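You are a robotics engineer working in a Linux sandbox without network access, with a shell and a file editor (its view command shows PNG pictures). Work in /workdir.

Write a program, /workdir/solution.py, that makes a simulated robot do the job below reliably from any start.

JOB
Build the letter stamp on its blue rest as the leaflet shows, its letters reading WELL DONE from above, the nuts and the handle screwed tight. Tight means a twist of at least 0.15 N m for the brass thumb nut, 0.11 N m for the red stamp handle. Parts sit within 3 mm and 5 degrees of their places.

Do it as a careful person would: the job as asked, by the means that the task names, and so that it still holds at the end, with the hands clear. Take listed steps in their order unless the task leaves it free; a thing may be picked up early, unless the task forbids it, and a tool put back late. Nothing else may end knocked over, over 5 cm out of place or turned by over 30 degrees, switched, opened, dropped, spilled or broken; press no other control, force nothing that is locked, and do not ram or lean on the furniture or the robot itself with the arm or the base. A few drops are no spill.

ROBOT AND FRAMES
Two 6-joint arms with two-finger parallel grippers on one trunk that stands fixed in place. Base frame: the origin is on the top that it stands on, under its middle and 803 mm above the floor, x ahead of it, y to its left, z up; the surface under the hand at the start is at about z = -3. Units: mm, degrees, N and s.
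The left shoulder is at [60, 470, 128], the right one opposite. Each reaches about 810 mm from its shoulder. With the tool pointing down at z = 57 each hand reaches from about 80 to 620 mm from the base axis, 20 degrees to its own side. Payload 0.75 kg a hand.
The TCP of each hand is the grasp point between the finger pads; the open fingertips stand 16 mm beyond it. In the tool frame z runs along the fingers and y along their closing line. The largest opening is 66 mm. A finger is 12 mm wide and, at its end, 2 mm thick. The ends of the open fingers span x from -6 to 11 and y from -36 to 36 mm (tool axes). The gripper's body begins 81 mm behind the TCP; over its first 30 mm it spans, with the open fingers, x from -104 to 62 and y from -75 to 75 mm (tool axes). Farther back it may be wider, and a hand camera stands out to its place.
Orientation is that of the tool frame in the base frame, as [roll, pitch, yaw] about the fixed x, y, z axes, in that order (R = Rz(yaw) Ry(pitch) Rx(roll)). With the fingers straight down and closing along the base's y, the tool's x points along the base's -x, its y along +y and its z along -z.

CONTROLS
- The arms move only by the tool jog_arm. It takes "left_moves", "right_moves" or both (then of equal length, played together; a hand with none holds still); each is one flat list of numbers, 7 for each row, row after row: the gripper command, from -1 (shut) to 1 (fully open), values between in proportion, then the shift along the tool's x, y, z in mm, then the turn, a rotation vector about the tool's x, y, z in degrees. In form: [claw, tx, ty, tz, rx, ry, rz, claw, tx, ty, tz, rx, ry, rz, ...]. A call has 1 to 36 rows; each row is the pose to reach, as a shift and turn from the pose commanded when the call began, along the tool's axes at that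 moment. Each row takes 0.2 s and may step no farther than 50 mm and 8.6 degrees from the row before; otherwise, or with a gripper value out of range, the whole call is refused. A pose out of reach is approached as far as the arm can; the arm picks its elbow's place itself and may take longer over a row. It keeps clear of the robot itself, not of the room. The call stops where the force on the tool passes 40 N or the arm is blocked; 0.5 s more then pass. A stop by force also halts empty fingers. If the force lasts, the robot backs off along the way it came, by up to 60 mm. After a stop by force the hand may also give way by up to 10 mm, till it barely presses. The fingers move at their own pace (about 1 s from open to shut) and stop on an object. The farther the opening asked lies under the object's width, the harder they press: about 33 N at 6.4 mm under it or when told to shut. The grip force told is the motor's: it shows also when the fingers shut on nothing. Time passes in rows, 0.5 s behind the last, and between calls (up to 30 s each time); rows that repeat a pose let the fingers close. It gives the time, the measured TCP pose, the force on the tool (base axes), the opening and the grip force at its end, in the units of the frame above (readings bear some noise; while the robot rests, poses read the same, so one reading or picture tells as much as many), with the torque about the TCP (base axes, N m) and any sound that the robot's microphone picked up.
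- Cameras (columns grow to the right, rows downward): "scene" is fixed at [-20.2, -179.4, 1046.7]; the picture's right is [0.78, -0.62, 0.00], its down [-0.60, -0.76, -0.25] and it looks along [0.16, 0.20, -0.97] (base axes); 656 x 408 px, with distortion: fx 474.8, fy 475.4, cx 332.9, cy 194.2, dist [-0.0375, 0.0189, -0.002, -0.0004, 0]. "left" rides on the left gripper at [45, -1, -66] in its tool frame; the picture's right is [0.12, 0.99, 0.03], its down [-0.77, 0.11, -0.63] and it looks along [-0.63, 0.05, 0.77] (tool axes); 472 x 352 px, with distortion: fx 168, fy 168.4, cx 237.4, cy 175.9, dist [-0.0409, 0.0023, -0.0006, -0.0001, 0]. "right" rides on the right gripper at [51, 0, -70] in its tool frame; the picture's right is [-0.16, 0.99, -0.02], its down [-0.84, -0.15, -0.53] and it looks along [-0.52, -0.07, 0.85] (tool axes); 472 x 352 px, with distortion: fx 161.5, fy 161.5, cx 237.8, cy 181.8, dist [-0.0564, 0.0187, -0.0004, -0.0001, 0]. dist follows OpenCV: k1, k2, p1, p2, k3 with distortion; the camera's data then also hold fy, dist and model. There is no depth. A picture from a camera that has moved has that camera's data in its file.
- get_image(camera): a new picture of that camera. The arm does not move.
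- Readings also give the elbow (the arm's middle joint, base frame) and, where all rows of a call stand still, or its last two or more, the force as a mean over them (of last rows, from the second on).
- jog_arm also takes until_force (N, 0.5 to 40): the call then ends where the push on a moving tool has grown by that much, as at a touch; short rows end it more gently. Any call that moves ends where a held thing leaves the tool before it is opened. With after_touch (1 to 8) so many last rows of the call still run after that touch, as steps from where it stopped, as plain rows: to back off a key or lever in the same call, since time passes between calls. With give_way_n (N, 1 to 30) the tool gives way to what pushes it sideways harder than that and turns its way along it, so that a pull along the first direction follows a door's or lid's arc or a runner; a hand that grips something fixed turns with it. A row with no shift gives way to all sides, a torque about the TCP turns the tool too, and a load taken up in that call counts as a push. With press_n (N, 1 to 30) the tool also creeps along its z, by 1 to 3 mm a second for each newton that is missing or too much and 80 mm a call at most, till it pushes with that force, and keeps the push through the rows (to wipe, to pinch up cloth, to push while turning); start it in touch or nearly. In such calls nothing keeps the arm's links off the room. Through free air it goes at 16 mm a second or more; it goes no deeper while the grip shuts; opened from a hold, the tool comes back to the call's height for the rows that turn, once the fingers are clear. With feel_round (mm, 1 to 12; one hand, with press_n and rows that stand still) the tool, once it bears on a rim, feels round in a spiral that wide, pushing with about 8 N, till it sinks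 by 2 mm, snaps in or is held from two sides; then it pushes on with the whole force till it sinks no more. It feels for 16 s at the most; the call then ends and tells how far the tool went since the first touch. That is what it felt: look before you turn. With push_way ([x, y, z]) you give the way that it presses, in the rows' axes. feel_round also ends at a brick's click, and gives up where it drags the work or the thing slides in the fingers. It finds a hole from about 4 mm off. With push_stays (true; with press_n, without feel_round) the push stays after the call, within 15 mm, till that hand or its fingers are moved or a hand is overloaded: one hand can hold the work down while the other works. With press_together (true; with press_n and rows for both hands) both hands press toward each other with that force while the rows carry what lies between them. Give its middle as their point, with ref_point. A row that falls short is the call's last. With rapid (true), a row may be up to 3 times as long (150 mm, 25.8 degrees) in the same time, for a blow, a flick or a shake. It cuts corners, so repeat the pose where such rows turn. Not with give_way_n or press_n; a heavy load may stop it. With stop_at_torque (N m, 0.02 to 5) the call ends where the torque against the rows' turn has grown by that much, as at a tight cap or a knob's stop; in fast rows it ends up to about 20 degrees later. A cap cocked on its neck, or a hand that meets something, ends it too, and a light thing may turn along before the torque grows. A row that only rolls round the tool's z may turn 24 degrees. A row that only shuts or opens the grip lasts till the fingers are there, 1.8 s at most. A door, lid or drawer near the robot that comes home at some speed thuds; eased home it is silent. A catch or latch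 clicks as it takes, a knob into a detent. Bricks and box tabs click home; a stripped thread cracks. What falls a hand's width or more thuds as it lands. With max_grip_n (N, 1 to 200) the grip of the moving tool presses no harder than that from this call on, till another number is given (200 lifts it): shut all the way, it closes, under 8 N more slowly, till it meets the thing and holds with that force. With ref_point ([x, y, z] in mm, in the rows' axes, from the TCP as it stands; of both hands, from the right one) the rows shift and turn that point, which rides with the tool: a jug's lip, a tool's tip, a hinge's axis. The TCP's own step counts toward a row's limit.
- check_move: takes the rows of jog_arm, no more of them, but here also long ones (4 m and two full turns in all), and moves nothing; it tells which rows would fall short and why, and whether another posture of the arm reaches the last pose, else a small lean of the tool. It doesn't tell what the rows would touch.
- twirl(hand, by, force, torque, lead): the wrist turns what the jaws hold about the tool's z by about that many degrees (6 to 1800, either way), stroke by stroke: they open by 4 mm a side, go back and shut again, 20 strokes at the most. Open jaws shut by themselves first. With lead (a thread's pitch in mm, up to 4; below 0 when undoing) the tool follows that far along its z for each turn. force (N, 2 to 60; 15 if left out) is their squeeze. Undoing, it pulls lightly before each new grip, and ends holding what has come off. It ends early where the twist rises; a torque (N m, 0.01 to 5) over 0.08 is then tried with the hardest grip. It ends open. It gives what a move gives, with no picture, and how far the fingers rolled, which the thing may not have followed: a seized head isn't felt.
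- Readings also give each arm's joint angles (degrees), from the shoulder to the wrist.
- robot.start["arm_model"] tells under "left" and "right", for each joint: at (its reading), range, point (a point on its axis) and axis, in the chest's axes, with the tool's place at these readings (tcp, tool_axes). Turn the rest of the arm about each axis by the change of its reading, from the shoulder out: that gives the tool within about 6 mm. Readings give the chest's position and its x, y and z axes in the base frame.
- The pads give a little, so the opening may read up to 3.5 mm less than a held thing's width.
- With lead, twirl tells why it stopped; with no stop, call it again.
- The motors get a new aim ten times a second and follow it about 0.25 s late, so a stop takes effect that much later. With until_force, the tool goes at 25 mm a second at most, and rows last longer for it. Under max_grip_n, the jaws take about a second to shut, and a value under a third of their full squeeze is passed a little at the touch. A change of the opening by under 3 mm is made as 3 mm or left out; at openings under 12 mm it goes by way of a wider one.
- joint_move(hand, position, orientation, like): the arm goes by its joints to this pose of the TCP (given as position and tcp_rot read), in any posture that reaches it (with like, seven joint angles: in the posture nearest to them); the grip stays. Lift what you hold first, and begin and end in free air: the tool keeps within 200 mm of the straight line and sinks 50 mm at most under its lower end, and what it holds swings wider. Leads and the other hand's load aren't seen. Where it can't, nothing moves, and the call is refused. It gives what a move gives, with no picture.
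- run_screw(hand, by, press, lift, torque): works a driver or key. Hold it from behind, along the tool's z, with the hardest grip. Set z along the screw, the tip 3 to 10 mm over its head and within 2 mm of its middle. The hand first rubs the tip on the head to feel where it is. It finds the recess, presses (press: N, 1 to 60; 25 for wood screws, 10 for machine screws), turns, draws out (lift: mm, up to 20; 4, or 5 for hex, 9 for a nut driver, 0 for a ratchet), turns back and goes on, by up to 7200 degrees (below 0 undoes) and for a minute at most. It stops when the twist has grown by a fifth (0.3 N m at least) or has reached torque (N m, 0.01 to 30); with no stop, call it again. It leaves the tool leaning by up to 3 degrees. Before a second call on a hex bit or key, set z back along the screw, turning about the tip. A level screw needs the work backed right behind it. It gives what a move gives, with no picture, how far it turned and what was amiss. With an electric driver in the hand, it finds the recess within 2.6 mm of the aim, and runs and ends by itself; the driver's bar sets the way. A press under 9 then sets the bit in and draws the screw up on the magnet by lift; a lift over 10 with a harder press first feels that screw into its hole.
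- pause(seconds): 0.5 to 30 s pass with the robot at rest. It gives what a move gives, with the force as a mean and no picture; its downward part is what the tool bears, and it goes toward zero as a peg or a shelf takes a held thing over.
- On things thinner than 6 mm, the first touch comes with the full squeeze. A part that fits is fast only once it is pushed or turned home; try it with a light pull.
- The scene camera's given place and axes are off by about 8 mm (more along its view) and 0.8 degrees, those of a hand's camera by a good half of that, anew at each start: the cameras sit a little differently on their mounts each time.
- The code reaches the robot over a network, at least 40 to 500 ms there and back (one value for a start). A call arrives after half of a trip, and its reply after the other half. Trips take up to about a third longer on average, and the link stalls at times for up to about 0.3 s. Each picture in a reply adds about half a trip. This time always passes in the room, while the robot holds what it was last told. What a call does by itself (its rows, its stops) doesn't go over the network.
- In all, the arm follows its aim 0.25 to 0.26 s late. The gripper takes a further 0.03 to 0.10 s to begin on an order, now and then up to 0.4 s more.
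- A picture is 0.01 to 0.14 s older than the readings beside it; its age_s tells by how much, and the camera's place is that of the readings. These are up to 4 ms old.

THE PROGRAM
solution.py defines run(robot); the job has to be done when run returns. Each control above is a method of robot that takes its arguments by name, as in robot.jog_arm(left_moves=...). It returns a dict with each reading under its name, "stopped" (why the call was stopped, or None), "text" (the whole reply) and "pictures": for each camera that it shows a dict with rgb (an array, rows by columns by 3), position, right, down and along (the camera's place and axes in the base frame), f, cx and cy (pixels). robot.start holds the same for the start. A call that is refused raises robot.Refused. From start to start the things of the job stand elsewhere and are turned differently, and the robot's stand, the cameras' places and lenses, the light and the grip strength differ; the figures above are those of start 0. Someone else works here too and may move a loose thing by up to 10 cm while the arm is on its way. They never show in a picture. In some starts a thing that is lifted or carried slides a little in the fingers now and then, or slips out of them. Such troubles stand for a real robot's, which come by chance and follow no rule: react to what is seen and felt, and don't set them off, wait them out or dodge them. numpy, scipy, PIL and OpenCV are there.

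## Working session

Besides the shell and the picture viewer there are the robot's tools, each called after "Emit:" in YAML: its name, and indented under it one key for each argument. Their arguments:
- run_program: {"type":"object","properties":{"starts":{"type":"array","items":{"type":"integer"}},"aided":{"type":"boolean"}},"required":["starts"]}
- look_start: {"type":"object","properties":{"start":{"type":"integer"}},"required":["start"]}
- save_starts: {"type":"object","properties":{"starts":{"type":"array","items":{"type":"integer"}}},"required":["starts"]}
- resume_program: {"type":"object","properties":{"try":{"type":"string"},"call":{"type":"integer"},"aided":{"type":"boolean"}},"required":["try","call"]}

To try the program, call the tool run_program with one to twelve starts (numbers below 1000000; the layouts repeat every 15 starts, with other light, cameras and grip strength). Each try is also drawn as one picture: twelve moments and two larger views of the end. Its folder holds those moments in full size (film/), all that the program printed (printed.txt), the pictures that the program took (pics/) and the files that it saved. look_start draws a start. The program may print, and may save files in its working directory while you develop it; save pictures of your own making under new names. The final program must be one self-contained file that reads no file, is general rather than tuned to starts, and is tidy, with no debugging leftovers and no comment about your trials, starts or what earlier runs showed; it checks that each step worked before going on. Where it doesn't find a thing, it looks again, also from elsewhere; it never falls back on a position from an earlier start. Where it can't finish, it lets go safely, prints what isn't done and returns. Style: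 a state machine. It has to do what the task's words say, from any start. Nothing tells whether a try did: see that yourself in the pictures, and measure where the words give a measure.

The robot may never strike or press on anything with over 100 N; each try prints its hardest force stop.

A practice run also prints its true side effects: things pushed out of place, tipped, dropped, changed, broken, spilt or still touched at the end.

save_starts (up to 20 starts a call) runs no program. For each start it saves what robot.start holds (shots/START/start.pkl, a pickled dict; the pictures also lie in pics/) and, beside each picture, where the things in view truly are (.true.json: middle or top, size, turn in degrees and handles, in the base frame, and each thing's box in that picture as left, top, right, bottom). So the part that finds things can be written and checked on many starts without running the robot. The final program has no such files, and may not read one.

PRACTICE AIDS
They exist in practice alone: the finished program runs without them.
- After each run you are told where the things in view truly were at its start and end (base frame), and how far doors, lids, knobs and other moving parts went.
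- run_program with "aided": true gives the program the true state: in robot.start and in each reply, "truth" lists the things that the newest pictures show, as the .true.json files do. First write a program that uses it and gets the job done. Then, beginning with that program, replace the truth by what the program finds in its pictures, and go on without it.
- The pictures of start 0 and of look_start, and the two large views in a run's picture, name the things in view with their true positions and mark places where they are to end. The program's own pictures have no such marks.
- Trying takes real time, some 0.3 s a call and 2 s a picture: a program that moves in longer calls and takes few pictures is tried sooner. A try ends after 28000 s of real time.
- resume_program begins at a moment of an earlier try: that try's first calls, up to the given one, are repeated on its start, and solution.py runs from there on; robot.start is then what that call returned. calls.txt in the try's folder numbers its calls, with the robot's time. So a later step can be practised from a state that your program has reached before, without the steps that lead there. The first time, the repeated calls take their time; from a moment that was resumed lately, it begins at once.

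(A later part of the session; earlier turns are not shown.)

```bash
cd /workdir && cat src/j_job.py
```

```text
# ----------------------------------------------------------------- the job

PATIENCE = 8
ELBOW_ROOM = 132.0
SLOW, BRISK = 7.5, 15.0
SNUG = 0.1
SAFE_SLIP = 36.0
WRIST_FRICTION = 0.04
ASKEW, FALLEN = 6.0, 25.0
LEAN_BACK, LEAN_AHEAD = -52.0, 36.0


class Job(Bench):
    """The state machine: each state does one step and returns the next state."""

    def __init__(self, robot):
        super().__init__(robot)
        self.part, self.yaw = self.rest, 0.0

    def run(self, state):
        """Whatever goes wrong in a state leads to a recovery, and at last to letting go."""
        while state:
            try:
                state = state()
            except Exception as trouble:
                print("%s: %s" % (self.part.name, trouble))
                self.part.troubles += 1
                way_out = {self.give_up: self.finish, self.finish: None}
                state = way_out.get(state, self.recover if self.part.troubles < PATIENCE else self.give_up)
        missing = [part.name for part in self.steps if not part.done]
        print("Not done: %s." % ", ".join(missing) if missing else "The stamp is built.")

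    def get_bearings(self):
        """Both hands look at the rest from several sides, which shows how their readings err."""
        for hand in self.hands.values():
            hand.bend_elbow()
        self.use(None)
        self.find(self.rest)
        for side in ("right", "left"):
            self.use(side)
            missed, self.hand.claw = 0, 1.0
            for height, yaw in ((150, 0), (60, 10), (105, 70), (75, -60)):
                rest = self.rest.pose()
                self.hand.travel(self.vantage(rest[:3, 3], height + 50 * self.frame.placed, yaw_of(rest) + 90 + yaw), 60)
                missed += len(self.look(self.rest))
                if missed > 1:
                    self.rest.lose()
                    raise Trouble("the rest is no longer where it stood")
        return self.make_room if norm(self.rest.pose()[:2, 3]) < ELBOW_ROOM and not self.frame.placed else self.choose

    def make_room(self):
        """Draw the rest a little way from the trunk, end by end, so that a hand can turn above it."""
        rest, middle = self.rest, (LEDGE_FROM + LEDGE_TO + WALL_THICK) / 2
        spot = rest.pose()[:2, 3]
        goal = flat(*unit(spot) * min(ELBOW_ROOM + 8 - norm(spot), 38)) @ rest.pose()
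        grips = [flat(end * middle * rest.scale(), 0, REST_FLOOR + 2 + TIP, 90) @ DOWN @ flat(x=-3) for end in (-1, 1)]
        for _ in range(8):
            ways = [(goal @ grip - rest.pose() @ grip)[:2, 3] @ unit(spot) for grip in grips]
            if np.mean(ways) < 6 and max(ways) < 10:
                break
            self.use(rest.side)
            grip, hand = grips[np.argmax(ways)], self.hand
            hand.open_to(42)
            hand.travel(flat(z=25) @ rest.pose() @ grip, 70)
            self.look(rest)
            hand.move(rest.pose() @ grip, step=5, free=False)
            hand.open_to(0)
            hand.move(flat(*unit(spot) * min(max(ways) + 12, 32)) @ hand.pose(), step=4, free=False)
            hand.open_to(42)
            self.find(rest)
        return self.choose

    def choose(self):
        waiting = [part for part in self.steps if not part.done]
        if not waiting:
            return self.check_stamp
        for self.part in waiting:
            if not self.part.known and (self.part is waiting[0] or not self.part.letter):
                self.find(self.part)
        part = self.part = waiting[0]
        if not part.placed and norm(part.off_place()) < 70:
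            self.rest.stir(0.5)
            if self.rest in self.look(*self.stamp(), part):
                self.find(self.rest)
            if part.found_in_place():
                part.put_in_place()
        self.use_hand_for(part)
        return self.grasp if not part.placed else self.screw if part.torque else self.choose

    def use_hand_for(self, part):
        """Take a hand that reaches the part and, if either does, its place too."""
        def merit(side):
            return [self.hands[side].reaches_down_to(end) for end in (part.pose(), part.target())] + [side == part.side]

        self.use(max(SIDES, key=merit))

    def place_yaw(self, grip):
        """The yaw in its place at which the part, held by this grip, suits the wrist; and the wrist's angle."""
        part = self.part
        reached = [(yaw, self.hand.angles_for(part.target() @ flat(yaw=yaw) @ grip)) for yaw in part.turns]
        best = 155 * SIDES[self.hand.side] if part.torque else 0
        return min(((yaw, 999 if angles is None else angles[5]) for yaw, angles in reached), key=lambda pair: abs(pair[1] - best))

    def gets_home(self, grip):
        """Whether the part can be put in its place by this grip: no finger fits between the letters of a word."""
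        crosswise = self.part.letter and abs(grip[1, 1]) < 0.5
        return not crosswise and self.hand.reaches(self.part.target() @ flat(yaw=self.place_yaw(grip)[0]) @ grip)

    def choose_grip(self):
        """The tool's pose on the part that keeps the fingers clear of other parts and the wrist off its limits."""
        part, fingers = self.part, finger_shape(self.part.opening)
        others = np.vstack([apply(other.pose(), other.shape.seen_from(np.array([0, 0, 1e3]))[0] * other.scale())
                            for other in self.parts if other.known and other is not part])

        def cost(grip, own):
            goal = part.pose() @ grip
            angles = self.hand.angles_for(goal)
            if angles is None:
                return np.inf
            wrist = max(abs(angles[5]) - 5, 0)
            if not part.torque and self.gets_home(grip):
                wrist, own = max(wrist, abs(self.place_yaw(grip)[1])), own - 28
            failed = sum((goal[:3, 1] @ other[:3, 1] + 0.1) ** 4 * (norm(goal[:3, 3] - other[:3, 3]) < 10) for other in part.failed_grips)
            gap = min(fingers.gap(apply(inv(goal), others)), 4)
            return own + (wrist / 100) ** 6 + 6 * self.hand.cramped(angles) + 30 * failed - 3 * gap

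        return min(part.grips(), key=lambda option: cost(*option))[0]

    def grasp(self):
        part, hand = self.part, self.hand
        if tilt_of(part.pose()) > FALLEN:
            turned = min(range(0, 360, 15), key=lambda yaw: abs(wrap(yaw, 180)) / 20 + hand.cramped(hand.angles_for(self.fallen_grip(yaw))))
            self.close_on(lambda: self.fallen_grip(turned), part.width + 8 + abs(wrap(turned, 180)) / 5)
            return self.set_down
        grip = self.choose_grip()
        self.close_on(lambda: part.pose() @ grip, part.opening)
        return self.carry if self.gets_home(grip) else self.set_down

    def close_on(self, grip, opening):
        """Take hold of the part; grip gives the tool's pose on it, as it is now believed to lie."""
        part, hand = self.part, self.hand
        part.failed_grips.append(grip())
        hand.claw = 2 * min(opening / WIDEST, 1) - 1
        hand.travel(flat(z=25) @ grip())
        if self.look(part):
            raise Trouble("it is no longer where it lay")
        if norm((grip() - hand.pose())[:2, 3]) > 1.5:
            hand.move(flat(z=15) @ grip())
        for _ in range(2):
            hand.move(grip(), step=5 if part.hint is None else 2, free=False)
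            self.look(part)
            if abs(inv(grip()) @ hand.pose())[:3, 3].max() < 3:
                break
        else:
            raise Trouble("the fingers did not get down beside it")
        hand.open_to(0, max_grip_n=200)
        if not self.holds():
            raise Trouble("the fingers did not close on it")
        part.failed_grips.pop()
        held = pose((inv(hand.pose()) @ part.pose())[:3, 3] * (1, 0, 1), (inv(grip()) @ part.pose())[:3, :3])
        tilt = spin = 0.3
        if part.torque:  # It is round, and may have lain a little askew if it had strayed.
            held, tilt, spin = held @ flat(yaw=np.degrees(np.arctan2(-held[1, 0], held[1, 1]))), 0.3 if part.hint is None else 6, 8
        part.put(hand, (0, 0, 0), held, (0.5, 0.15, 0.5, 0.2, tilt, spin))

    def spare_spot(self):
        """A pose on the bare table beyond the rest, on the hand's side, where the hand has room to lean."""
        side = SIDES[self.hand.side]
        return self.table.pose() @ flat(self.rest.pose()[0, 3] + 100 if self.rest.known else 280, 135 * side, 0, -90 * side)

    def shared_spot(self):
        """A pose on the bare table, clear of the rest, that both hands reach."""
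        spots = [self.table.pose() @ flat(x, y, 0, -90 * SIDES[self.hand.side]) for y in (0, -40, 40) for x in range(150, 340, 20)]
        spots = [spot for spot in spots if all(hand.reaches_down_to(spot @ flat(z=150)) for hand in self.hands.values())]
        return max(spots, key=lambda spot: min(self.rest.shape.gap(apply(inv(self.rest.pose()), spot[None, :3, 3])), 60))

    def fallen_grip(self, turned):
        """The tool's pose on the head of a fallen part, so far turned from square; it leans toward the head where there is room."""
        part, spare = self.part, self.spare_spot()
        head = part.point(z=part.tip + PINCH)
        upside_down = head[2, 2] < -0.93
        yaw = yaw_of(spare) if upside_down else np.degrees(np.arctan2(head[1, 2], head[0, 2]))
        if norm((head - spare)[:2, 3]) < 45 and (upside_down or head[:3, 2] @ spare[:3, 0] > 0.85):
            height, lean, aside = spare[2, 3] + (6 if upside_down else part.width / 2) + 1.5, LEAN_AHEAD, 0
        else:
            floor = spare[2, 3] + BOARD_TOP if part.letter else apply(part.pose(), part.shape.rows[:, :3])[:, 2].min()
            height, lean, aside = max(head[2, 3], floor + PINCH + 1.5), 0, 3 * ((part.troubles + 1) % 3 - 1)
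        return flat(*head[:2, 3], height, yaw + turned) @ leaning(lean) @ DOWN @ flat(-PAD_MIDDLE, aside, PINCH - TIP)

    def set_down(self):
        """Put the held part on the table, as nearly upright as the hand can lean, for either hand to take it afresh."""
        part, hand = self.part, self.hand
        if self.is_fast():
            return self.screw
        held = DOWN @ inv(hand.pose()) @ part.pose()
        keeps = part.large or tilt_of(held) > FALLEN or not part.base.known or hand.reaches_down_to(part.target())
        spare = self.spare_spot() if keeps else self.shared_spot()
        lean = leaning(np.clip(wrap(-np.degrees(np.arctan2(held[0, 2], held[2, 2])) + 90) - 90, LEAN_BACK, LEAN_AHEAD))
        goal = spare @ flat(z=-apply(lean @ held, part.shape.rows[:, :3] * part.scale())[:, 2].min()) @ lean @ DOWN
        hand.travel(flat(z=25) @ goal)
        hand.move(goal, step=4, free=False)
        hand.open_to(part.opening)
        part.lose()
        hand.lift(50, step=15)
        part.set_downs += 1
        if part.set_downs > 3:
            raise Trouble("it had to be set down once more")
        return self.choose

    def holds(self):
        hand = self.hand
        return abs(hand.opening - self.part.width * self.part.scale()) < 2.5 and hand.reply[hand.side + "_grasp_force"] > 3

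    def over_place(self, rise, aside=(0, 0)):
        """The tool's pose that puts the held part so high above its place."""
        return self.part.target() @ flat(*aside, rise, self.yaw) @ inv(self.part.pose()) @ self.hand.pose()

    def watch(self):
        """Look at the held part and at the stamp; tells whether the stamp is where it was."""
        missing = self.look(self.part, *self.stamp())
        if not self.holds():
            raise Trouble("it slipped out of the fingers")
        return not set(self.stamp()[:2]) <= set(missing)

    def carry(self):
        part, hand = self.part, self.hand
        if self.is_fast():
            return self.screw
        hand.lift(25, step=12)
        if not self.holds():
            raise Trouble("it slipped out of the fingers")
        self.yaw = self.place_yaw(inv(part.pose()) @ hand.pose())[0]
        goal = self.over_place(part.entry + 35)
        if part.large:  # It would hide its place, so the hand first stops beside it.
            beside = [goal @ flat(y=way) for way in range(-100, 101, 20)]
            goal = max(beside, key=lambda aside: (hand.reaches(aside), aside[0, 3]))
        hand.travel(goal)
        if not self.watch():
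            self.rest.lose()
            raise Trouble("the rest is no longer where it stood")
        if part.large:
            hand.move(self.over_place(part.entry + 20))
        askew = part.torque and tilt_of(DOWN @ inv(hand.pose()) @ part.pose()) > ASKEW and part.set_downs < 3
        return self.set_down if askew else self.seat

    def seat(self):
        """Lower the part onto its place, in a widening spiral of tries, until it sinks in."""
        part = self.part
        entry = part.entry * part.scale()
        for attempt in range(12):
            height = self.touch(0.5 * np.sqrt(max(attempt - 1, 0)) * np.array([np.cos(2.4 * attempt), np.sin(2.4 * attempt)]))
            if not part.torque and height < entry - part.sink / 2:
                return self.push_home
            if part.torque and self.thread_takes():
                return self.screw
        raise Trouble("it does not go into its place")

    def touch(self, aside):
        """Lower the held part so far beside its place; tells how high above the place it stops."""
        part, hand = self.part, self.hand
        entry = part.entry * part.scale()
        hand.move(self.over_place(entry + 7, aside), step=15)
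        self.watch()
        for rise in (3.5, 3, 2.5):
            hand.move(self.over_place(entry + rise, aside), step=15)
            if norm(part.off_place()[:2] - aside) < max(part.play[0], 0.6):
                break
        hand.move(self.over_place(entry - 4, aside), step=2, free=False)
        return self.height_after_touch()

    def jostle(self):
        """After a touch, the held part and the stamp may have shifted a little."""
        for part in self.stamp() + [self.part]:
            part.stir(0.6 if part.placed else 0.05)

    def height_after_touch(self):
        self.jostle()
        self.watch()
        return self.part.off_place()[2]

    def roll_left(self):
        """How much farther the wrist can turn clockwise."""
        return WRIST_LIMIT - 5 + self.hand.angles[5] * SIDES[self.hand.side]

    def run_down(self, rate, axis, press):
        """Turn the held part as far as the wrist goes; tells whether it ran freely."""
        hand = self.hand
        wrist = hand.angles[5]
        hand.swing(self.roll_left(), rate, axis, press, stop_at_torque=SNUG)
        self.part.rise -= THREAD_PITCH * abs(hand.angles[5] - wrist) / 360
        return not hand.reply["stopped"]

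    def thread_takes(self):
        """Give the part a first turn; if that does not put it on its thread, wind the wrist back above it."""
        part, hand = self.part, self.hand
        wrist = hand.angles[5]
        self.run_down(SLOW, (inv(hand.pose()) @ part.pose())[0, 3], 3)
        self.height_after_touch()
        if part.off_thread() < 0.2 or self.is_fast():
            return True
        hand.lift(part.entry + 8 - part.off_place()[2])
        hand.twist(-abs(hand.angles[5] - wrist))
        return False

    def is_fast(self):
        """Whether the held part is caught on its thread, so that the plate follows a light tug."""
        part, hand = self.part, self.hand
        if not part.at_thread():
            return False
        self.look()
        start, held, top = hand.pose(), part.pose(), self.plate.point(z=PLATE_THICK)
        spots = apply(top, np.mgrid[-74:75:2, -28:29:2, :1].reshape(3, -1).T * part.scale())
        before = self.view.colours(spots, self.stack)
        hand.move(pose(top[:3, :3] @ np.r_[np.copysign(4, part.off_place()[:2]), 1.5]) @ start, step=3, free=False)
        self.look()
        if_free, if_fast = (norm(self.view.colours(spots + way, self.stack) - before) for way in (0, (part.pose() - held)[:3, 3]))
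        if np.nansum(if_fast ** 2 - 1.5 * if_free ** 2) > 0:
            return False
        hand.move(start, step=3, free=False)
        self.rest.stir(0.3)
        self.height_after_touch()
        return True

    def push_home(self):
        for depth in (1.5, 2.5, 3.5):
            self.hand.move(self.over_place(-depth), step=4, free=False)
            if self.height_after_touch() < depth:
                return self.release
        raise Trouble("it sticks on its way down")

    def regrip(self, force):
        """Take a fresh grip on the part on its thread, with the wrist wound back."""
        part, hand = self.part, self.hand
        part.put_in_place()
        hand.open_to(part.parting)
        self.jostle()
        grip = flat(z=max(part.rise - 1, 0)) @ part.grip(0, PIVOT)
        yaw, wrist = self.place_yaw(grip)
        grip = flat(yaw=yaw) @ grip
        way = (part.target() @ flat(z=grip[2, 3]) - hand.pose())[:3, 3]
        if norm(way) > 12:
            hand.travel(flat(z=18) @ part.target() @ grip)
        else:
            if norm(way[:2]) > 5 or way[2] > 1.5:  # The fingertips would sweep the part or the plate.
                hand.move(pose(way) @ hand.pose(), step=5)
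            hand.twist((hand.angles[5] - wrist) * SIDES[hand.side])
        missing = self.look(*self.stamp(), part)
        if part in missing:
            moved = missing[0] if self.frame in missing else part
            moved.lose()
            raise Trouble("the %s is not in its place" % moved.name)
        goal = part.target() @ flat(*part.off_place()[:2]) @ grip
        for tolerance in (1.0, 1.3, 1.6):
            if norm((inv(goal) @ hand.pose())[:3, 3]) > tolerance:
                hand.move(goal, step=5)
        hand.open_to(0, max_grip_n=force)
        if not self.holds():
            raise Trouble("the fingers did not close on it")

    def screw(self):
        """Run the part down its thread; a nut would slip in this light grip, so its last turns are left."""
        part = self.part
        if part.placed and part.rise < part.last_turns * THREAD_PITCH:
            return self.tighten
        self.regrip(14)
        free = self.run_down(BRISK if part.rise > 2.3 * THREAD_PITCH else SLOW, PIVOT, np.clip(part.rise - 2, 0, 3))
        return self.screw if free else self.tighten

    def tighten(self):
        """Twist on with the hardest grip, until the torque is well above what is asked."""
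        part, peaks = self.part, [SNUG]
        while not part.tight:
            if len(peaks) > 30 or part.rise < -3 * THREAD_PITCH:
                part.rise = 0.0
                raise Trouble("it takes only %.2f N m" % peaks[-1])
            self.regrip(200)
            peaks.append(self.twist_on(peaks[-1]))
            part.tight |= sum(peak > part.torque + 0.025 for peak in peaks) > 2  # The grip gives no more.
        part.rise = 0.0
        return self.centre if part is self.handle else self.release

    def twist_on(self, expected):
        """Turn by notches, short ones against a load, and no farther than the pads may slip; tells the peak torque."""
        part, hand = self.part, self.hand
        gripped, torques, loaded = hand.pose() @ PADS, [0.0, min(expected, SNUG)], 0.0
        while not part.tight and loaded < SAFE_SLIP and self.roll_left() > 18 and abs((inv(hand.pose() @ PADS) @ gripped)[0, 3]) < 3.5:
            free = max(torques[-4:]) < 0.07
            notch, loaded = (3 * part.notch, 0.0) if free else (part.notch, loaded + part.notch)
            hand.wind(notch, 1.0 if len(torques) == 2 else 0.0)
            part.rise -= THREAD_PITCH * notch / 360
            torques.append(hand.torque() - WRIST_FRICTION)
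            part.tight = np.mean(torques[-3:]) > part.torque + 0.055 or torques[-1] > part.torque + 0.1
        return np.convolve([0.0] + torques[2:], (0.5, 0.5)).max()

    def tighten_again(self):
        """Drawing down the second nut has levelled the plate under the first."""
        self.part = self.nuts[0]
        self.part.tight = False
        self.use_hand_for(self.part)
        return self.tighten

    def centre(self):
        """The frame has some play on its ledges: slide the stamp to their middle by its handle."""
        for _ in range(4):
            self.frame.stir()
            self.look(*self.stamp())
            way = (self.frame.target() - self.frame.pose())[:2, 3]
            if norm(way) < 1.3:
                break
            self.hand.move(flat(*way) @ self.hand.pose(), free=False)
        return self.release

    def release(self):
        part, hand = self.part, self.hand
        hand.open_to(part.parting)
        self.jostle()
        part.put_in_place()
        hand.lift(45, step=20)
        if part in self.look(*self.stamp(), part) and not part.tight:
            part.lose()
            raise Trouble("it did not stay in its place")
        if part.letter and all(block.placed for block in self.blocks):
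            return self.check_letters
        return self.tighten_again if part is self.nuts[1] else self.choose

    def check_letters(self):
        """Before the plate covers them, each letter has to be seen upright in its slot."""
        doubtful = self.blocks
        for x, yaw in ((0, 0), (-25, 30), (25, -30)):
            if doubtful and self.go_over(self.frame.point(x)[:2, 3], 100, yaw_of(self.frame.pose()) + 90 + yaw, "left"):
                missing = self.look(*self.stamp(), *doubtful)
                doubtful = [block for block in doubtful
                            if block in missing or read_letter(self.view, block, block.pose())[1:] != (block.letter, 0)]
        for self.part in doubtful:
            self.part.lose()
        if doubtful:
            raise Trouble("it is not upright in its slot")
        return self.choose

    def check_stamp(self):
        """Measure from two sides how far the parts on top sit from their places."""
        parts = [self.frame, self.plate, *self.nuts, self.handle]
        for part in parts:
            self.belief.loosen(part, (1, 1, 1, 0.5, 0.5, 1))
        unseen = set(parts)
        for yaw in (-35, 35):
            if self.go_over(self.rest.pose()[:2, 3], 125, yaw_of(self.rest.pose()) + 90 + yaw, "right"):
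                unseen &= set(self.look(*self.stamp(), self.handle))
        self.part = self.handle
        if unseen & {self.frame, self.handle} or self.frame.off_place()[2] > 2:
            self.frame.lose()
            raise Trouble("the stamp does not lie on its ledges")
        if norm(self.frame.off_place()[:2]) > 2.4 and self.handle.troubles < PATIENCE:
            self.handle.troubles += 3
            self.use_hand_for(self.handle)
            self.regrip(200)
            return self.centre
        for part in parts:
            aside, height = norm(part.off_place()[:2]), part.off_place()[2]
            if part in unseen or max(aside, height) > 3 or tilt_of(part.pose()) > 5:
                print("The %s does not seem to sit right in its place." % part.name)
        return self.finish

    def recover(self):
        part = self.part
        hand = self.hand = self.holder() or self.hand
        if part.carrier is hand and self.holds():
            if not self.rest.known:
                self.find(self.rest)
            self.use(hand.side)
            return self.carry if part.troubles % 2 else self.set_down
        if part.known and part.base and not part.placed:
            part.lose()
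        elif part.known and part.torque:  # Slipping off a part on its thread can throw the stamp off its ledges.
            self.frame.lose()
        hand.open_to(max(part.parting, hand.opening), max_grip_n=200)
        hand.travel(flat(z=max(TRAVEL_HEIGHT - hand.pose()[2, 3], 0)) @ hand.pose())
        return self.choose if self.rest.known else self.get_bearings

    def give_up(self):
        """Set down what is still held."""
        self.hand = self.holder() or self.hand
        if self.part.carrier is self.hand and self.holds():
            self.part.set_downs = 0
            self.set_down()
        return self.finish

    def finish(self):
        self.hand.open_to(max(self.part.parting, self.hand.opening))
        self.use(None)


def run(robot):
    job = Job(robot)
    job.run(job.get_bearings)
```

```bash
cd /workdir && cat src/f_hand.py src/i_bench.py
```

```text
# ------------------------------------------------------------------ moving

DOWN = pose(rotation=np.diag([-1.0, 1, -1]))
TIP = 16.0
PAD_MIDDLE, PINCH = 3.0, 4.5
PIVOT = 1.0  # From here a part that slips round in the pads has the farthest to roll to their edges.
PADS = pose((PIVOT, 0, TIP - PINCH))
WIDEST = 66.0
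WRIST_LIMIT = 173.0
TRAVEL_HEIGHT = 108.0
TRUNK_CLEAR = 150.0

# How near the tool gets to its shoulder and to the trunk, by the angle at which the gripper is turned to them.
SHOULDER_NEAR = (0, 55, 125, 160, 180), (138, 181, 181, 158, 164)
TRUNK_NEAR = (0, 30, 60, 120, 150, 180, 210, 240, 300, 330), (96, 87, 115, 115, 88, 132, 124, 115, 115, 87)


class Trouble(Exception):
    """A step did not go as it should."""


class OutOfReach(Trouble):
    """The arm cannot get there."""


class Hand(Arm):
    """Moves an arm to true poses, leading each joint by as much as it trails its command.

    How far the joints trail, and where exactly the command stands, is learnt from each move.
    """

    def __init__(self, robot, belief, side):
        super().__init__(belief, side, robot.start)
        self.robot, self.reply, self.claw = robot, robot.start, 1.0
        self.drive = Belief()
        self.drive.reset("friction", (0.06, 0.15, 0.12, 0.06, 0.08, 0.06, 0.1))
        self.drive.reset("droop", (0.001, 0.15, 0.1, 0.001, 0.03, 0.001, 0.1))
        self.lose_aim()

    def send(self, rows, options):
        try:
            self.reply = self.robot.jog_arm(**{self.side + "_moves": np.ravel(rows).round(4).tolist()}, **options)
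        except self.robot.Refused:
            self.lose_aim()
            raise
        self.take(self.reply)
        return self.reply

    def lose_aim(self):
        """After a call that sets the command by itself, it is known only roughly."""
        self.aim = self.ease()
        self.drive.reset("aim", (4, 4, 8, 1, 1, 1))

    def trail(self, angles, ways):
        """By how much the joints trail their commands when they move these ways."""
        reach = (abs(self.linkage.load(angles)[1]) - 5) / 2.5 * np.eye(6)[1]
        friction = self.drive["friction"] + (0.2, 0.68, 0.46, 0.2, 0.25, 0.2, 0.22)
        droop = self.drive["droop"] + (0, -0.8, -0.46, 0, 0, 0, -0.3)
        return droop[:6] + droop[6] * reach + ways * (friction[:6] + friction[6] * reach)

    def learn_trail(self, moved):
        to_joints = np.linalg.inv(self.linkage.slope(self.angles)[1])

        def miss():
            aim = self.aim @ nudge(self.drive["aim"])
            ahead = np.r_[aim[:3, 3] - self.read[:3, 3], turn_of(aim @ inv(self.read))]
            return to_joints @ ahead - self.trail(self.angles, self.ways * moved)

        scatter = to_joints * (0.45, 0.45, 0.45, 0.17, 0.17, 0.17)
        floor = np.where(moved, 0.06, (0.25, 0.9, 0.5, 0.25, 0.3, 0.25))
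        self.drive.loosen("aim", (0.1, 0.1, 0.1, 0.02, 0.02, 0.02))
        self.drive.learn(miss, np.linalg.inv(scatter @ scatter.T), np.zeros(6), floor)
        self.aim = self.aim @ nudge(self.drive["aim"])
        self.drive.mean[self.drive.slots["aim"]] = 0

    def angles_for(self, goal, angles=None, unwind=True):
        """The readings at which the tool truly is at the goal, or None if it is out of reach.

        Unless it may unwind, the wrist rather stays at its limit than swings all the way round.
        """
        angles = self.angles if angles is None else angles
        for _ in range(3):
            angles = self.linkage.solve(goal @ inv(self.pose(angles)) @ self.linkage.chain(angles)[0], angles)
            if angles is None:
                return None
        return np.r_[angles[:5], np.clip(wrap(angles[5]) if unwind else angles[5], -WRIST_LIMIT, WRIST_LIMIT)]

    def reaches(self, goal):
        """Whether the tool gets to the goal from the height at which it travels, with some margin."""
        return self.angles_for(flat(z=max(TRAVEL_HEIGHT - goal[2, 3], 0) + 15) @ goal) is not None

    def reaches_down_to(self, place):
        return self.reaches(pose(place[:3, 3]) @ DOWN)

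    def cramped(self, angles):
        """By how much the gripper's body would be too near its shoulder or the trunk."""
        if angles is None:
            return np.inf
        tool = self.linkage.chain(angles)[0]
        body = apply(tool, (0, 0, -110))[:2]
        shoulder = np.interp(abs(wrap(angles[5] + 10)), *SHOULDER_NEAR) * min(1, 1.09 - tool[2, 3] / 400)
        bearing = np.degrees(np.arctan2(body[1], body[0]))
        trunk = np.interp(yaw_of(tool @ DOWN) - bearing, *TRUNK_NEAR, period=360) * min(1, 1.06 - tool[2, 3] / 250)
        return max(0, shoulder - norm(body - self.linkage.points[0, :2]), trunk - norm(body))

    def jog(self, aims, **options):
        """Command a run of poses, one a row; a torque asked for may end it early."""
        while aims:
            rows = [np.r_[self.claw, six_of(inv(self.aim) @ aim)] for aim in aims[:36]]
            rows = list(itertools.takewhile(lambda row: norm(row[4:]) < 170, rows))
            reply = self.send(rows, options)
            self.aim, aims = aims[len(rows) - 1], aims[len(rows):]
            if reply["stopped"]:
                self.lose_aim()
                if "torque" in reply["stopped"]:
                    return
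                raise Trouble(reply["stopped"])
            if any("out of reach" in key for key in reply):
                self.lose_aim()
                raise OutOfReach("the %s hand fell short" % self.side)

    def line(self, start, goal, step):
        """Joint angles along a straight, eased line to the goal, up to so many mm a row."""
        end = self.angles_for(goal, start, unwind=min(goal[2, 3], self.pose(start)[2, 3]) > TRAVEL_HEIGHT - 15)
        if end is None:
            raise OutOfReach("a place is out of the %s hand's reach" % self.side)
        first, last = (self.linkage.chain(angles)[0] for angles in (start, end))
        length = norm(last[:3, 3] - first[:3, 3])
        swing = max(norm(turn_of(inv(first) @ last)), *(norm(self.linkage.slope(at)[1][3:] @ (end - start)) for at in (start, end)))
        count = int(max(1.6 * length / step, swing / 4.6, 1 + np.sqrt(length) / 1.4)) + 1
        path = [start]
        for share in (1 - np.cos(np.pi * np.arange(1, count + 1) / count)) / 2:
            between = self.linkage.chain(start + share * (end - start))[0]
            between[:3, 3] = first[:3, 3] + share * (last[:3, 3] - first[:3, 3])
            path.append(self.linkage.solve(between, path[-1]))
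            if path[-1] is None:
                raise OutOfReach("the way is out of the %s hand's reach" % self.side)
        return path[1:]

    def follow(self, path, **options):
        """Run through these joint angles, one set a row; tells which joints moved freely at the end."""
        aims, anchor, turned_at = [], self.angles, self.angles
        self.ways = self.ways * 0.5
        for angles in path:
            ways = np.where(abs(angles - anchor) > 0.03, np.sign(angles - anchor), self.ways)
            turned_at = np.where(ways != self.ways, anchor, turned_at)
            anchor, self.ways = np.where(abs(angles - anchor) > 0.03, angles, anchor), ways
            aims.append(self.linkage.chain(angles + self.trail(angles, ways))[0])
        self.jog(aims + aims[-1:], **options)
        return (self.angles - turned_at) * self.ways > 0.3

    def move(self, *goals, step=35.0, free=True):
        """Go through the goals; free tells that the hand touches nothing at the end."""
        path = [self.angles]
        for goal in goals:
            path += self.line(path[-1], goal, step)
        moved = self.follow(path[1:])
        if free:
            self.learn_trail(moved)

    def travel(self, goal, height=TRAVEL_HEIGHT, detour=False):
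        """Go to the goal above everything on the table; by a detour if the trunk is in the way."""
        start = self.pose()
        rise, over = (flat(z=max(height - end[2, 3], 0)) @ end for end in (start, goal))
        way = [rise] if rise[2, 3] - start[2, 3] > 3 else []
        nearest = min(np.linspace(rise[:3, 3], over[:3, 3]), key=lambda spot: norm(spot[:2]))
        if detour:
            way += [flat(x=max(TRUNK_CLEAR + 60 - end[0, 3], 0)) @ end for end in (rise, over)]
        elif norm(nearest[:2]) < min(TRUNK_CLEAR, norm(start[:2, 3]), norm(goal[:2, 3])) - 10:
            way.append(pose((TRUNK_CLEAR, nearest[1], nearest[2]), rise[:3, :3]))
        try:
            self.move(*way, over, *([goal] if over[2, 3] > goal[2, 3] else []))
        except OutOfReach:
            if detour:
                raise
            self.travel(goal, height, detour=True)

    def bend_elbow(self):
        """Tip the hand of a stretched arm toward its shoulder; just drawn in, the elbow may give the wrong way."""
        if self.angles[2] < Linkage.ELBOW_STRAIGHT + 2:
            way = np.array([0, -9, 25, 0, self.linkage.range[4, 1] - 1 - self.angles[4], 0])
            self.jog([self.linkage.chain(self.angles + share * way)[0] for share in np.linspace(0, 1, 2 + int(way.sum() / 7))])

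    def lift(self, by, **options):
        self.move(flat(z=by) @ self.pose(), **options)

    def ease(self):
        """The command that leaves the arm where it is, pressing on nothing."""
        self.ways = np.zeros(6)
        return self.linkage.chain(self.angles + self.trail(self.angles, self.ways))[0]

    def twist(self, by):
        """Roll the wrist alone, clockwise as seen from above."""
        start = self.ease()
        start = start @ flat(yaw=yaw_of(inv(start) @ self.aim))
        self.jog([start @ flat(yaw=angle) for angle in np.linspace(0, by, 2 + int(abs(by) / 23))])

    def wind(self, by, press):
        """Turn the command on about the pivot, down the thread and press mm more."""
        steps = np.linspace(0, 1, 2 + int(by / 8))[1:]
        self.jog([self.aim @ flat(PIVOT, 0, share * (press + THREAD_PITCH * by / 360), share * by) @ flat(-PIVOT) for share in steps])

    def swing(self, by, rate, axis, press, **options):
        """Turn what the pads hold clockwise about its axis, which lies so far along the tool's x, aiming press mm below it."""
        path = [self.angles]
        for angle in np.linspace(0, by, 2 + int(abs(by) / rate))[1:]:
            depth = min(angle / 10, press) + THREAD_PITCH * angle / 360
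            path.append(self.linkage.solve(self.read @ flat(axis, 0, depth, angle) @ flat(-axis), path[-1]))
            if path[-1] is None:
                raise OutOfReach("the %s hand cannot turn here" % self.side)
        self.follow(path[1:], rapid=rate > 8, **options)

    def torque(self):
        return self.reply[self.side + "_moment"][2]

    def open_to(self, width, **options):
        rows = 2 + int(abs(width - self.opening) / 12)
        self.claw = float(np.clip(2 * width / WIDEST - 1, -1, 1))
        self.jog([self.ease()] * rows, **options)


# --------------------------------------------------------------- the bench

SIDES = {"left": 1, "right": -1}
SEARCH_SPOTS = [(x, y) for x in (15, 100, 185, 270) for y in (-230, 230)] + [(125, 0), (165, 0), (215, 0), (280, 0)]


class Bench:
    """Both hands and all the parts; looks at them, and looks for them."""

    def __init__(self, robot):
        self.robot, self.belief = robot, Belief()
        belief = self.belief
        belief.reset("scale", [3.0])
        self.table = Table(belief)
        self.hands = {side: Hand(robot, belief, side) for side in ("right", "left")}
        self.rest = Rest(belief)
        self.frame = Frame(belief, self.rest, (0, 0, LEDGE_TOP))
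        self.plate = Plate(belief, self.frame, (0, 0, COLLAR_TOP))
        self.blocks = [Block(belief, self.frame, (*slot_place(row, column), FRAME_THICK - STEM_TOP), letter)
                       for row, word in enumerate(("WELL", "DONE")) for column, letter in enumerate(word)]
        self.nuts = [Nut(belief, self.frame, (x, 0, COLLAR_TOP + PLATE_THICK)) for x in (-STUD_AT, STUD_AT)]
        self.handle = Handle(belief, self.plate, (0, 0, PLATE_THICK))
        self.stack = Stack(self.frame, self.plate)
        self.steps = [self.frame, *self.blocks, self.plate, *self.nuts, self.handle]
        self.parts = [self.rest] + self.steps
        self.hand, self.view = self.hands["right"], None

    def use(self, side):
        """Work on with this hand, with the other one out of the way; None clears both."""
        for other, hand in self.hands.items():
            parking = flat(280, 310 * SIDES[other], 135) @ DOWN
            if other != side and norm(hand.pose()[:3, 3] - parking[:3, 3]) > 40:
                hand.travel(parking)
        self.hand = self.hands.get(side, self.hand)

    def holder(self):
        """The hand that holds a part, if one does."""
        return next((part.carrier for part in self.parts if isinstance(part.carrier, Hand)), None)

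    def stamp(self):
        """The parts by which the stamp shows, as far as it is built."""
        return [self.rest] + [part for part in (self.frame, *self.nuts) if part.done and self.frame.placed]

    def shown(self, part):
        """The thing as which the part is seen."""
        return self.stack if part is self.frame and self.plate.placed else part

    def look(self, *parts):
        """Take a picture and learn from it; returns those of the parts that are not where they should show."""
        side = self.hand.side
        self.view = View(self.hand, self.robot.get_image(camera=side)["pictures"][side], self.parts)
        if self.hand is not self.holder():
            self.track(self.view.fingers, convincing=0.75)
        missing = [part for part in dict.fromkeys(parts) if not self.track(self.shown(part))]
        if self.plate.placed and self.frame in parts and self.frame not in missing:
            self.plate.stir(0.3)
            fit = Fit(self.view, self.plate)
            if fit.support > 0.5 and fit.surprise < 5:
                fit.accept()
        return missing

    def track(self, part, convincing=0.45):
        """Learn from the part's edges in the view, allowing for a slide; tells whether it is there or out of sight."""
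        fit = Fit(self.view, part)
        if fit.count < 20:
            return True
        if part is self.rest:  # Where little of it shows, its long edges fit anywhere along themselves.
            convincing = max(convincing, 0.75 - fit.count / 600)
        if fit.support < 0.62 or fit.surprise > 3.5:
            firm = self.belief.mean.copy(), self.belief.cov.copy()
            part.stir()
            slid = Fit(self.view, part)
            if slid.support > max(convincing, fit.support + (0.05 if fit.surprise < 4.5 else -0.05)):
                fit = slid
            else:
                self.belief.mean, self.belief.cov = firm
        if fit.support > min(0.33 + fit.surprise / 30, 0.45) and fit.surprise < 6:
            fit.accept()
            return True
        return False

    def vantage(self, spot, height, yaw):
        """A tool pose within reach from which the camera sees the spot, if it can between the fingers."""
        goal, shoulder = flat(*spot[:2], height, yaw) @ DOWN @ flat(x=-15), self.hand.linkage.points[0, :2]
        for post, least in ((np.zeros(2), 125), (shoulder, 162)):
            goal[:2, 3] = post + (goal[:2, 3] - post) * max(1, least / norm(goal[:2, 3] - post))
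        while norm(goal[:2, 3] - shoulder) > 450 and not self.hand.reaches(goal):
            goal[:2, 3] -= 10 * unit(goal[:2, 3] - shoulder)
        return goal

    def find(self, part):
        """Look for the part, first where it was last seen, then all over the table."""
        if part.known:
            part.lose()
        known = [other.pose()[:2, 3] for other in self.steps if other.carrier is self.table and other.side == part.side]
        near = known[-1] if known else (165, 0) if part is self.rest else (100, 230 * SIDES[part.side])
        spots = SEARCH_SPOTS if part.hint is None else SEARCH_SPOTS + [tuple(part.hint)]
        spots = sorted(spots, key=lambda spot: norm(np.subtract(spot, near if part.hint is None else part.hint)))
        for again in (False, True):
            least, untried, tried, yaw = 0.46 if part.hint is None else 0.32, [], [], 50 * ((again + part.troubles + 1) % 3 - 1)
            for spot in spots:
                if self.go_over(spot, 130, yaw, part.side):
                    least = max(least - 0.08, 0.11)
                    untried = sorted(untried + self.guesses(part, spot, 130, self.floor_at(spot, part))[:3], key=by_score)
                while untried and untried[-1][0] > least:
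                    guess = untried.pop()[1]
                    if all(norm(guess[:2, 3] - other) > 15 for other in tried):
                        tried.append(guess[:2, 3])
                        if self.examine(part, guess, yaw, again or part.hint is not None):
                            return
                        part.carrier = None
        raise Trouble("the %s is nowhere to be seen" % part.name)

    def go_over(self, spot, height, yaw, side):
        """Look down on the spot with the nearer free hand; tells whether it could."""
        free = [other for other, hand in self.hands.items() if hand is not self.holder()]
        self.use(max(free, key=lambda other: SIDES[other] * (spot[1] + 140 * SIDES[side])))
        self.hand.claw = 1.0
        try:
            self.hand.travel(self.vantage(spot, height, yaw), min(height, TRAVEL_HEIGHT))
        except OutOfReach:
            return False
        self.look()
        return True

    def floor_at(self, spot, part):
        """The height at which the part would lie at the spot: on its board, unless it has strayed."""
        floor = self.table.pose()[2, 3] + part.shelf
        if part.hint is None:
            return floor
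        under = [other.point(*other.shape.middle)[2, 3] - 3 for other in self.parts if other.large and other.known and other is not part
                 and other.shape.hides(np.array([0, 0, 1e4]), apply(inv(other.pose()), [(*spot, floor - 50)]))[0]]
        return max([floor - part.shelf / 3] + under)

    def guesses(self, part, spot, reach, floor):
        """Poses near the spot at which the part may stand, the likeliest first; its twin is left out."""
        if part in (self.rest, self.frame) and self.plate.placed:  # The plate hides most of it.
            above = (COLLAR_TOP + LEDGE_TOP * (part is self.rest)) * part.scale()
            return [(score, placed @ flat(z=-above)) for score, placed in self.guesses(self.plate, spot, reach, floor + above)]
        eye, top = self.view.camera()[:3, 3], part.shape.middle
        twins = [unit(apply(other.pose(), top) - eye) for other in self.steps if other.known and other is not part and other.name == part.name]
        return [(score, placed) for score, placed in Chart(self.view, part, (*spot, floor + top[2]), reach).upright(floor)
                if all(norm(unit(apply(placed, top) - eye) - twin) > 0.06 for twin in twins)]

    def examine(self, part, guess, yaw, strayed):
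        """Look closely at a guess, and take it as the part's pose if it proves right.

        A part that may have strayed can lie at any height or tilt, so it takes a second view.
        """
        spot, height, yaw = guess[:2, 3], *((115, wrap(yaw_of(guess) + 90, 180)) if part.large else (95, yaw))
        if not self.go_over(spot, height, yaw, part.side):
            return False
        floor, tilt = self.floor_at(spot, part), 4 if strayed and part.large and part.shelf else 0.1
        aside = 7 if part is self.rest and self.plate.placed else 2.5
        spread = (aside, aside, 0.02 if part is self.rest else 8 if strayed else 2.5, tilt, tilt, 3 if part.large else 7)
        guesses = self.guesses(part, spot, 25, floor)[:3]
        fit = next(filter(self.is_right, (self.try_pose(part, placed, spread) for _, placed in guesses)), None)
        if not fit and strayed and part.tilts and guesses:
            fit = self.try_fallen(part, guesses[0][1])
        if not fit:
            return False
        if not part.large:
            fit.floor[6] = 4.0  # From afar, a shadow is easily taken for part of it.
        if tilt_of(part.pose()) < 1:
            self.belief.loosen(part, (30, 30, 0, 0, 0, 10))
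        fit.accept()
        return not strayed or (self.go_over(part.pose()[:2, 3], height, yaw + 55, part.side) and not self.look(part))

    def try_pose(self, part, placed, spread):
        """The fit of the part from about this pose, turned as its letter or the stamp's axes ask."""
        turned = read_letter(self.view, part, placed)[2] if part.letter else 180 * (part.large and abs(wrap(yaw_of(placed) + 90)) > 90)
        part.put(self.table, (0, 0, 0), inv(self.table.pose()) @ placed @ flat(yaw=turned), spread)
        return Fit(self.view, self.shown(part))

    def is_right(self, fit):
        """Whether the part's edges, colour and letter are there."""
        part, placed = fit.thing, self.view.camera() @ fit.placed
        support, marks = fit.support, fit.marks if fit.edges.marks.any() else 0.55
        if part in self.nuts:  # Brass may be as bright as its ground, and the hole's rim shines.
            support, marks = support + 0.1, 0.55 * shows_nut_top(self.view, part, placed)
        if fit.count < 25 or support < 0.5 or support + marks < 1 + fit.surprise / 30:
            return False
        if part.letter:
            match, *reading = read_letter(self.view, part, placed)
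            if match < 0.75 or reading != [part.letter, 0]:
                return False
        covered = part is self.stack or (part is self.rest and (self.frame.placed or self.plate.placed))
        skin, hidden = (part.rim, 70) if covered else (part.skin, 25)
        return np.percentile(likeness(face_values(self.view, part, placed, skin[None]), part.colour), hidden) > 0.12

    def try_fallen(self, part, guess):
        """The best fit of the part lying at any tilt where the guess shows, if there is a fair one."""
        match, letter, _ = max(read_letter(self.view, part, guess @ flat(yaw=yaw)) for yaw in range(0, 90, 10))
        if match > 0.75 and letter != part.letter:
            return None
        chart = Chart(self.view, part, apply(guess, part.shape.middle / 2), 20)
        poses, rated = chart.fallen(), []
        if part in self.nuts:  # Brass may not stand out from wood; then its edges alone have to tell.
            poses.append((0.6, guess @ flat(z=NUT_TOP) @ leaning(180)))
            if chart.stands_alone():
                poses += [(0.5, flat(*chart.middle, yaw) @ leaning(90) @ flat(-4, 0, -NUT_TOP / 2)) for yaw in range(0, 360, 20)]
        for cover, placed in poses:
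            fit = self.try_pose(part, placed, (5, 5, 5, 8, 8, 15))
            facing = -unit(fit.placed[:3, 3]) @ fit.placed[:3, 2]
            if part in self.nuts and facing > 0.6 and not shows_nut_top(self.view, part, self.view.camera() @ fit.placed):
                continue
            marks = max(facing, 0) * (fit.marks - 0.5) if part.letter else 0
            on_its_side = abs(tilt_of(placed) - 85) < 10
            if fit.support > max(0.47 if part.letter else 0.42, 1.05 - cover):
                rated.append((cover + fit.support + marks + 0.08 * on_its_side, fit, part.offset))
        _, fit, part.offset = max(rated, key=by_score, default=(0, None, pose()))
        return fit
```

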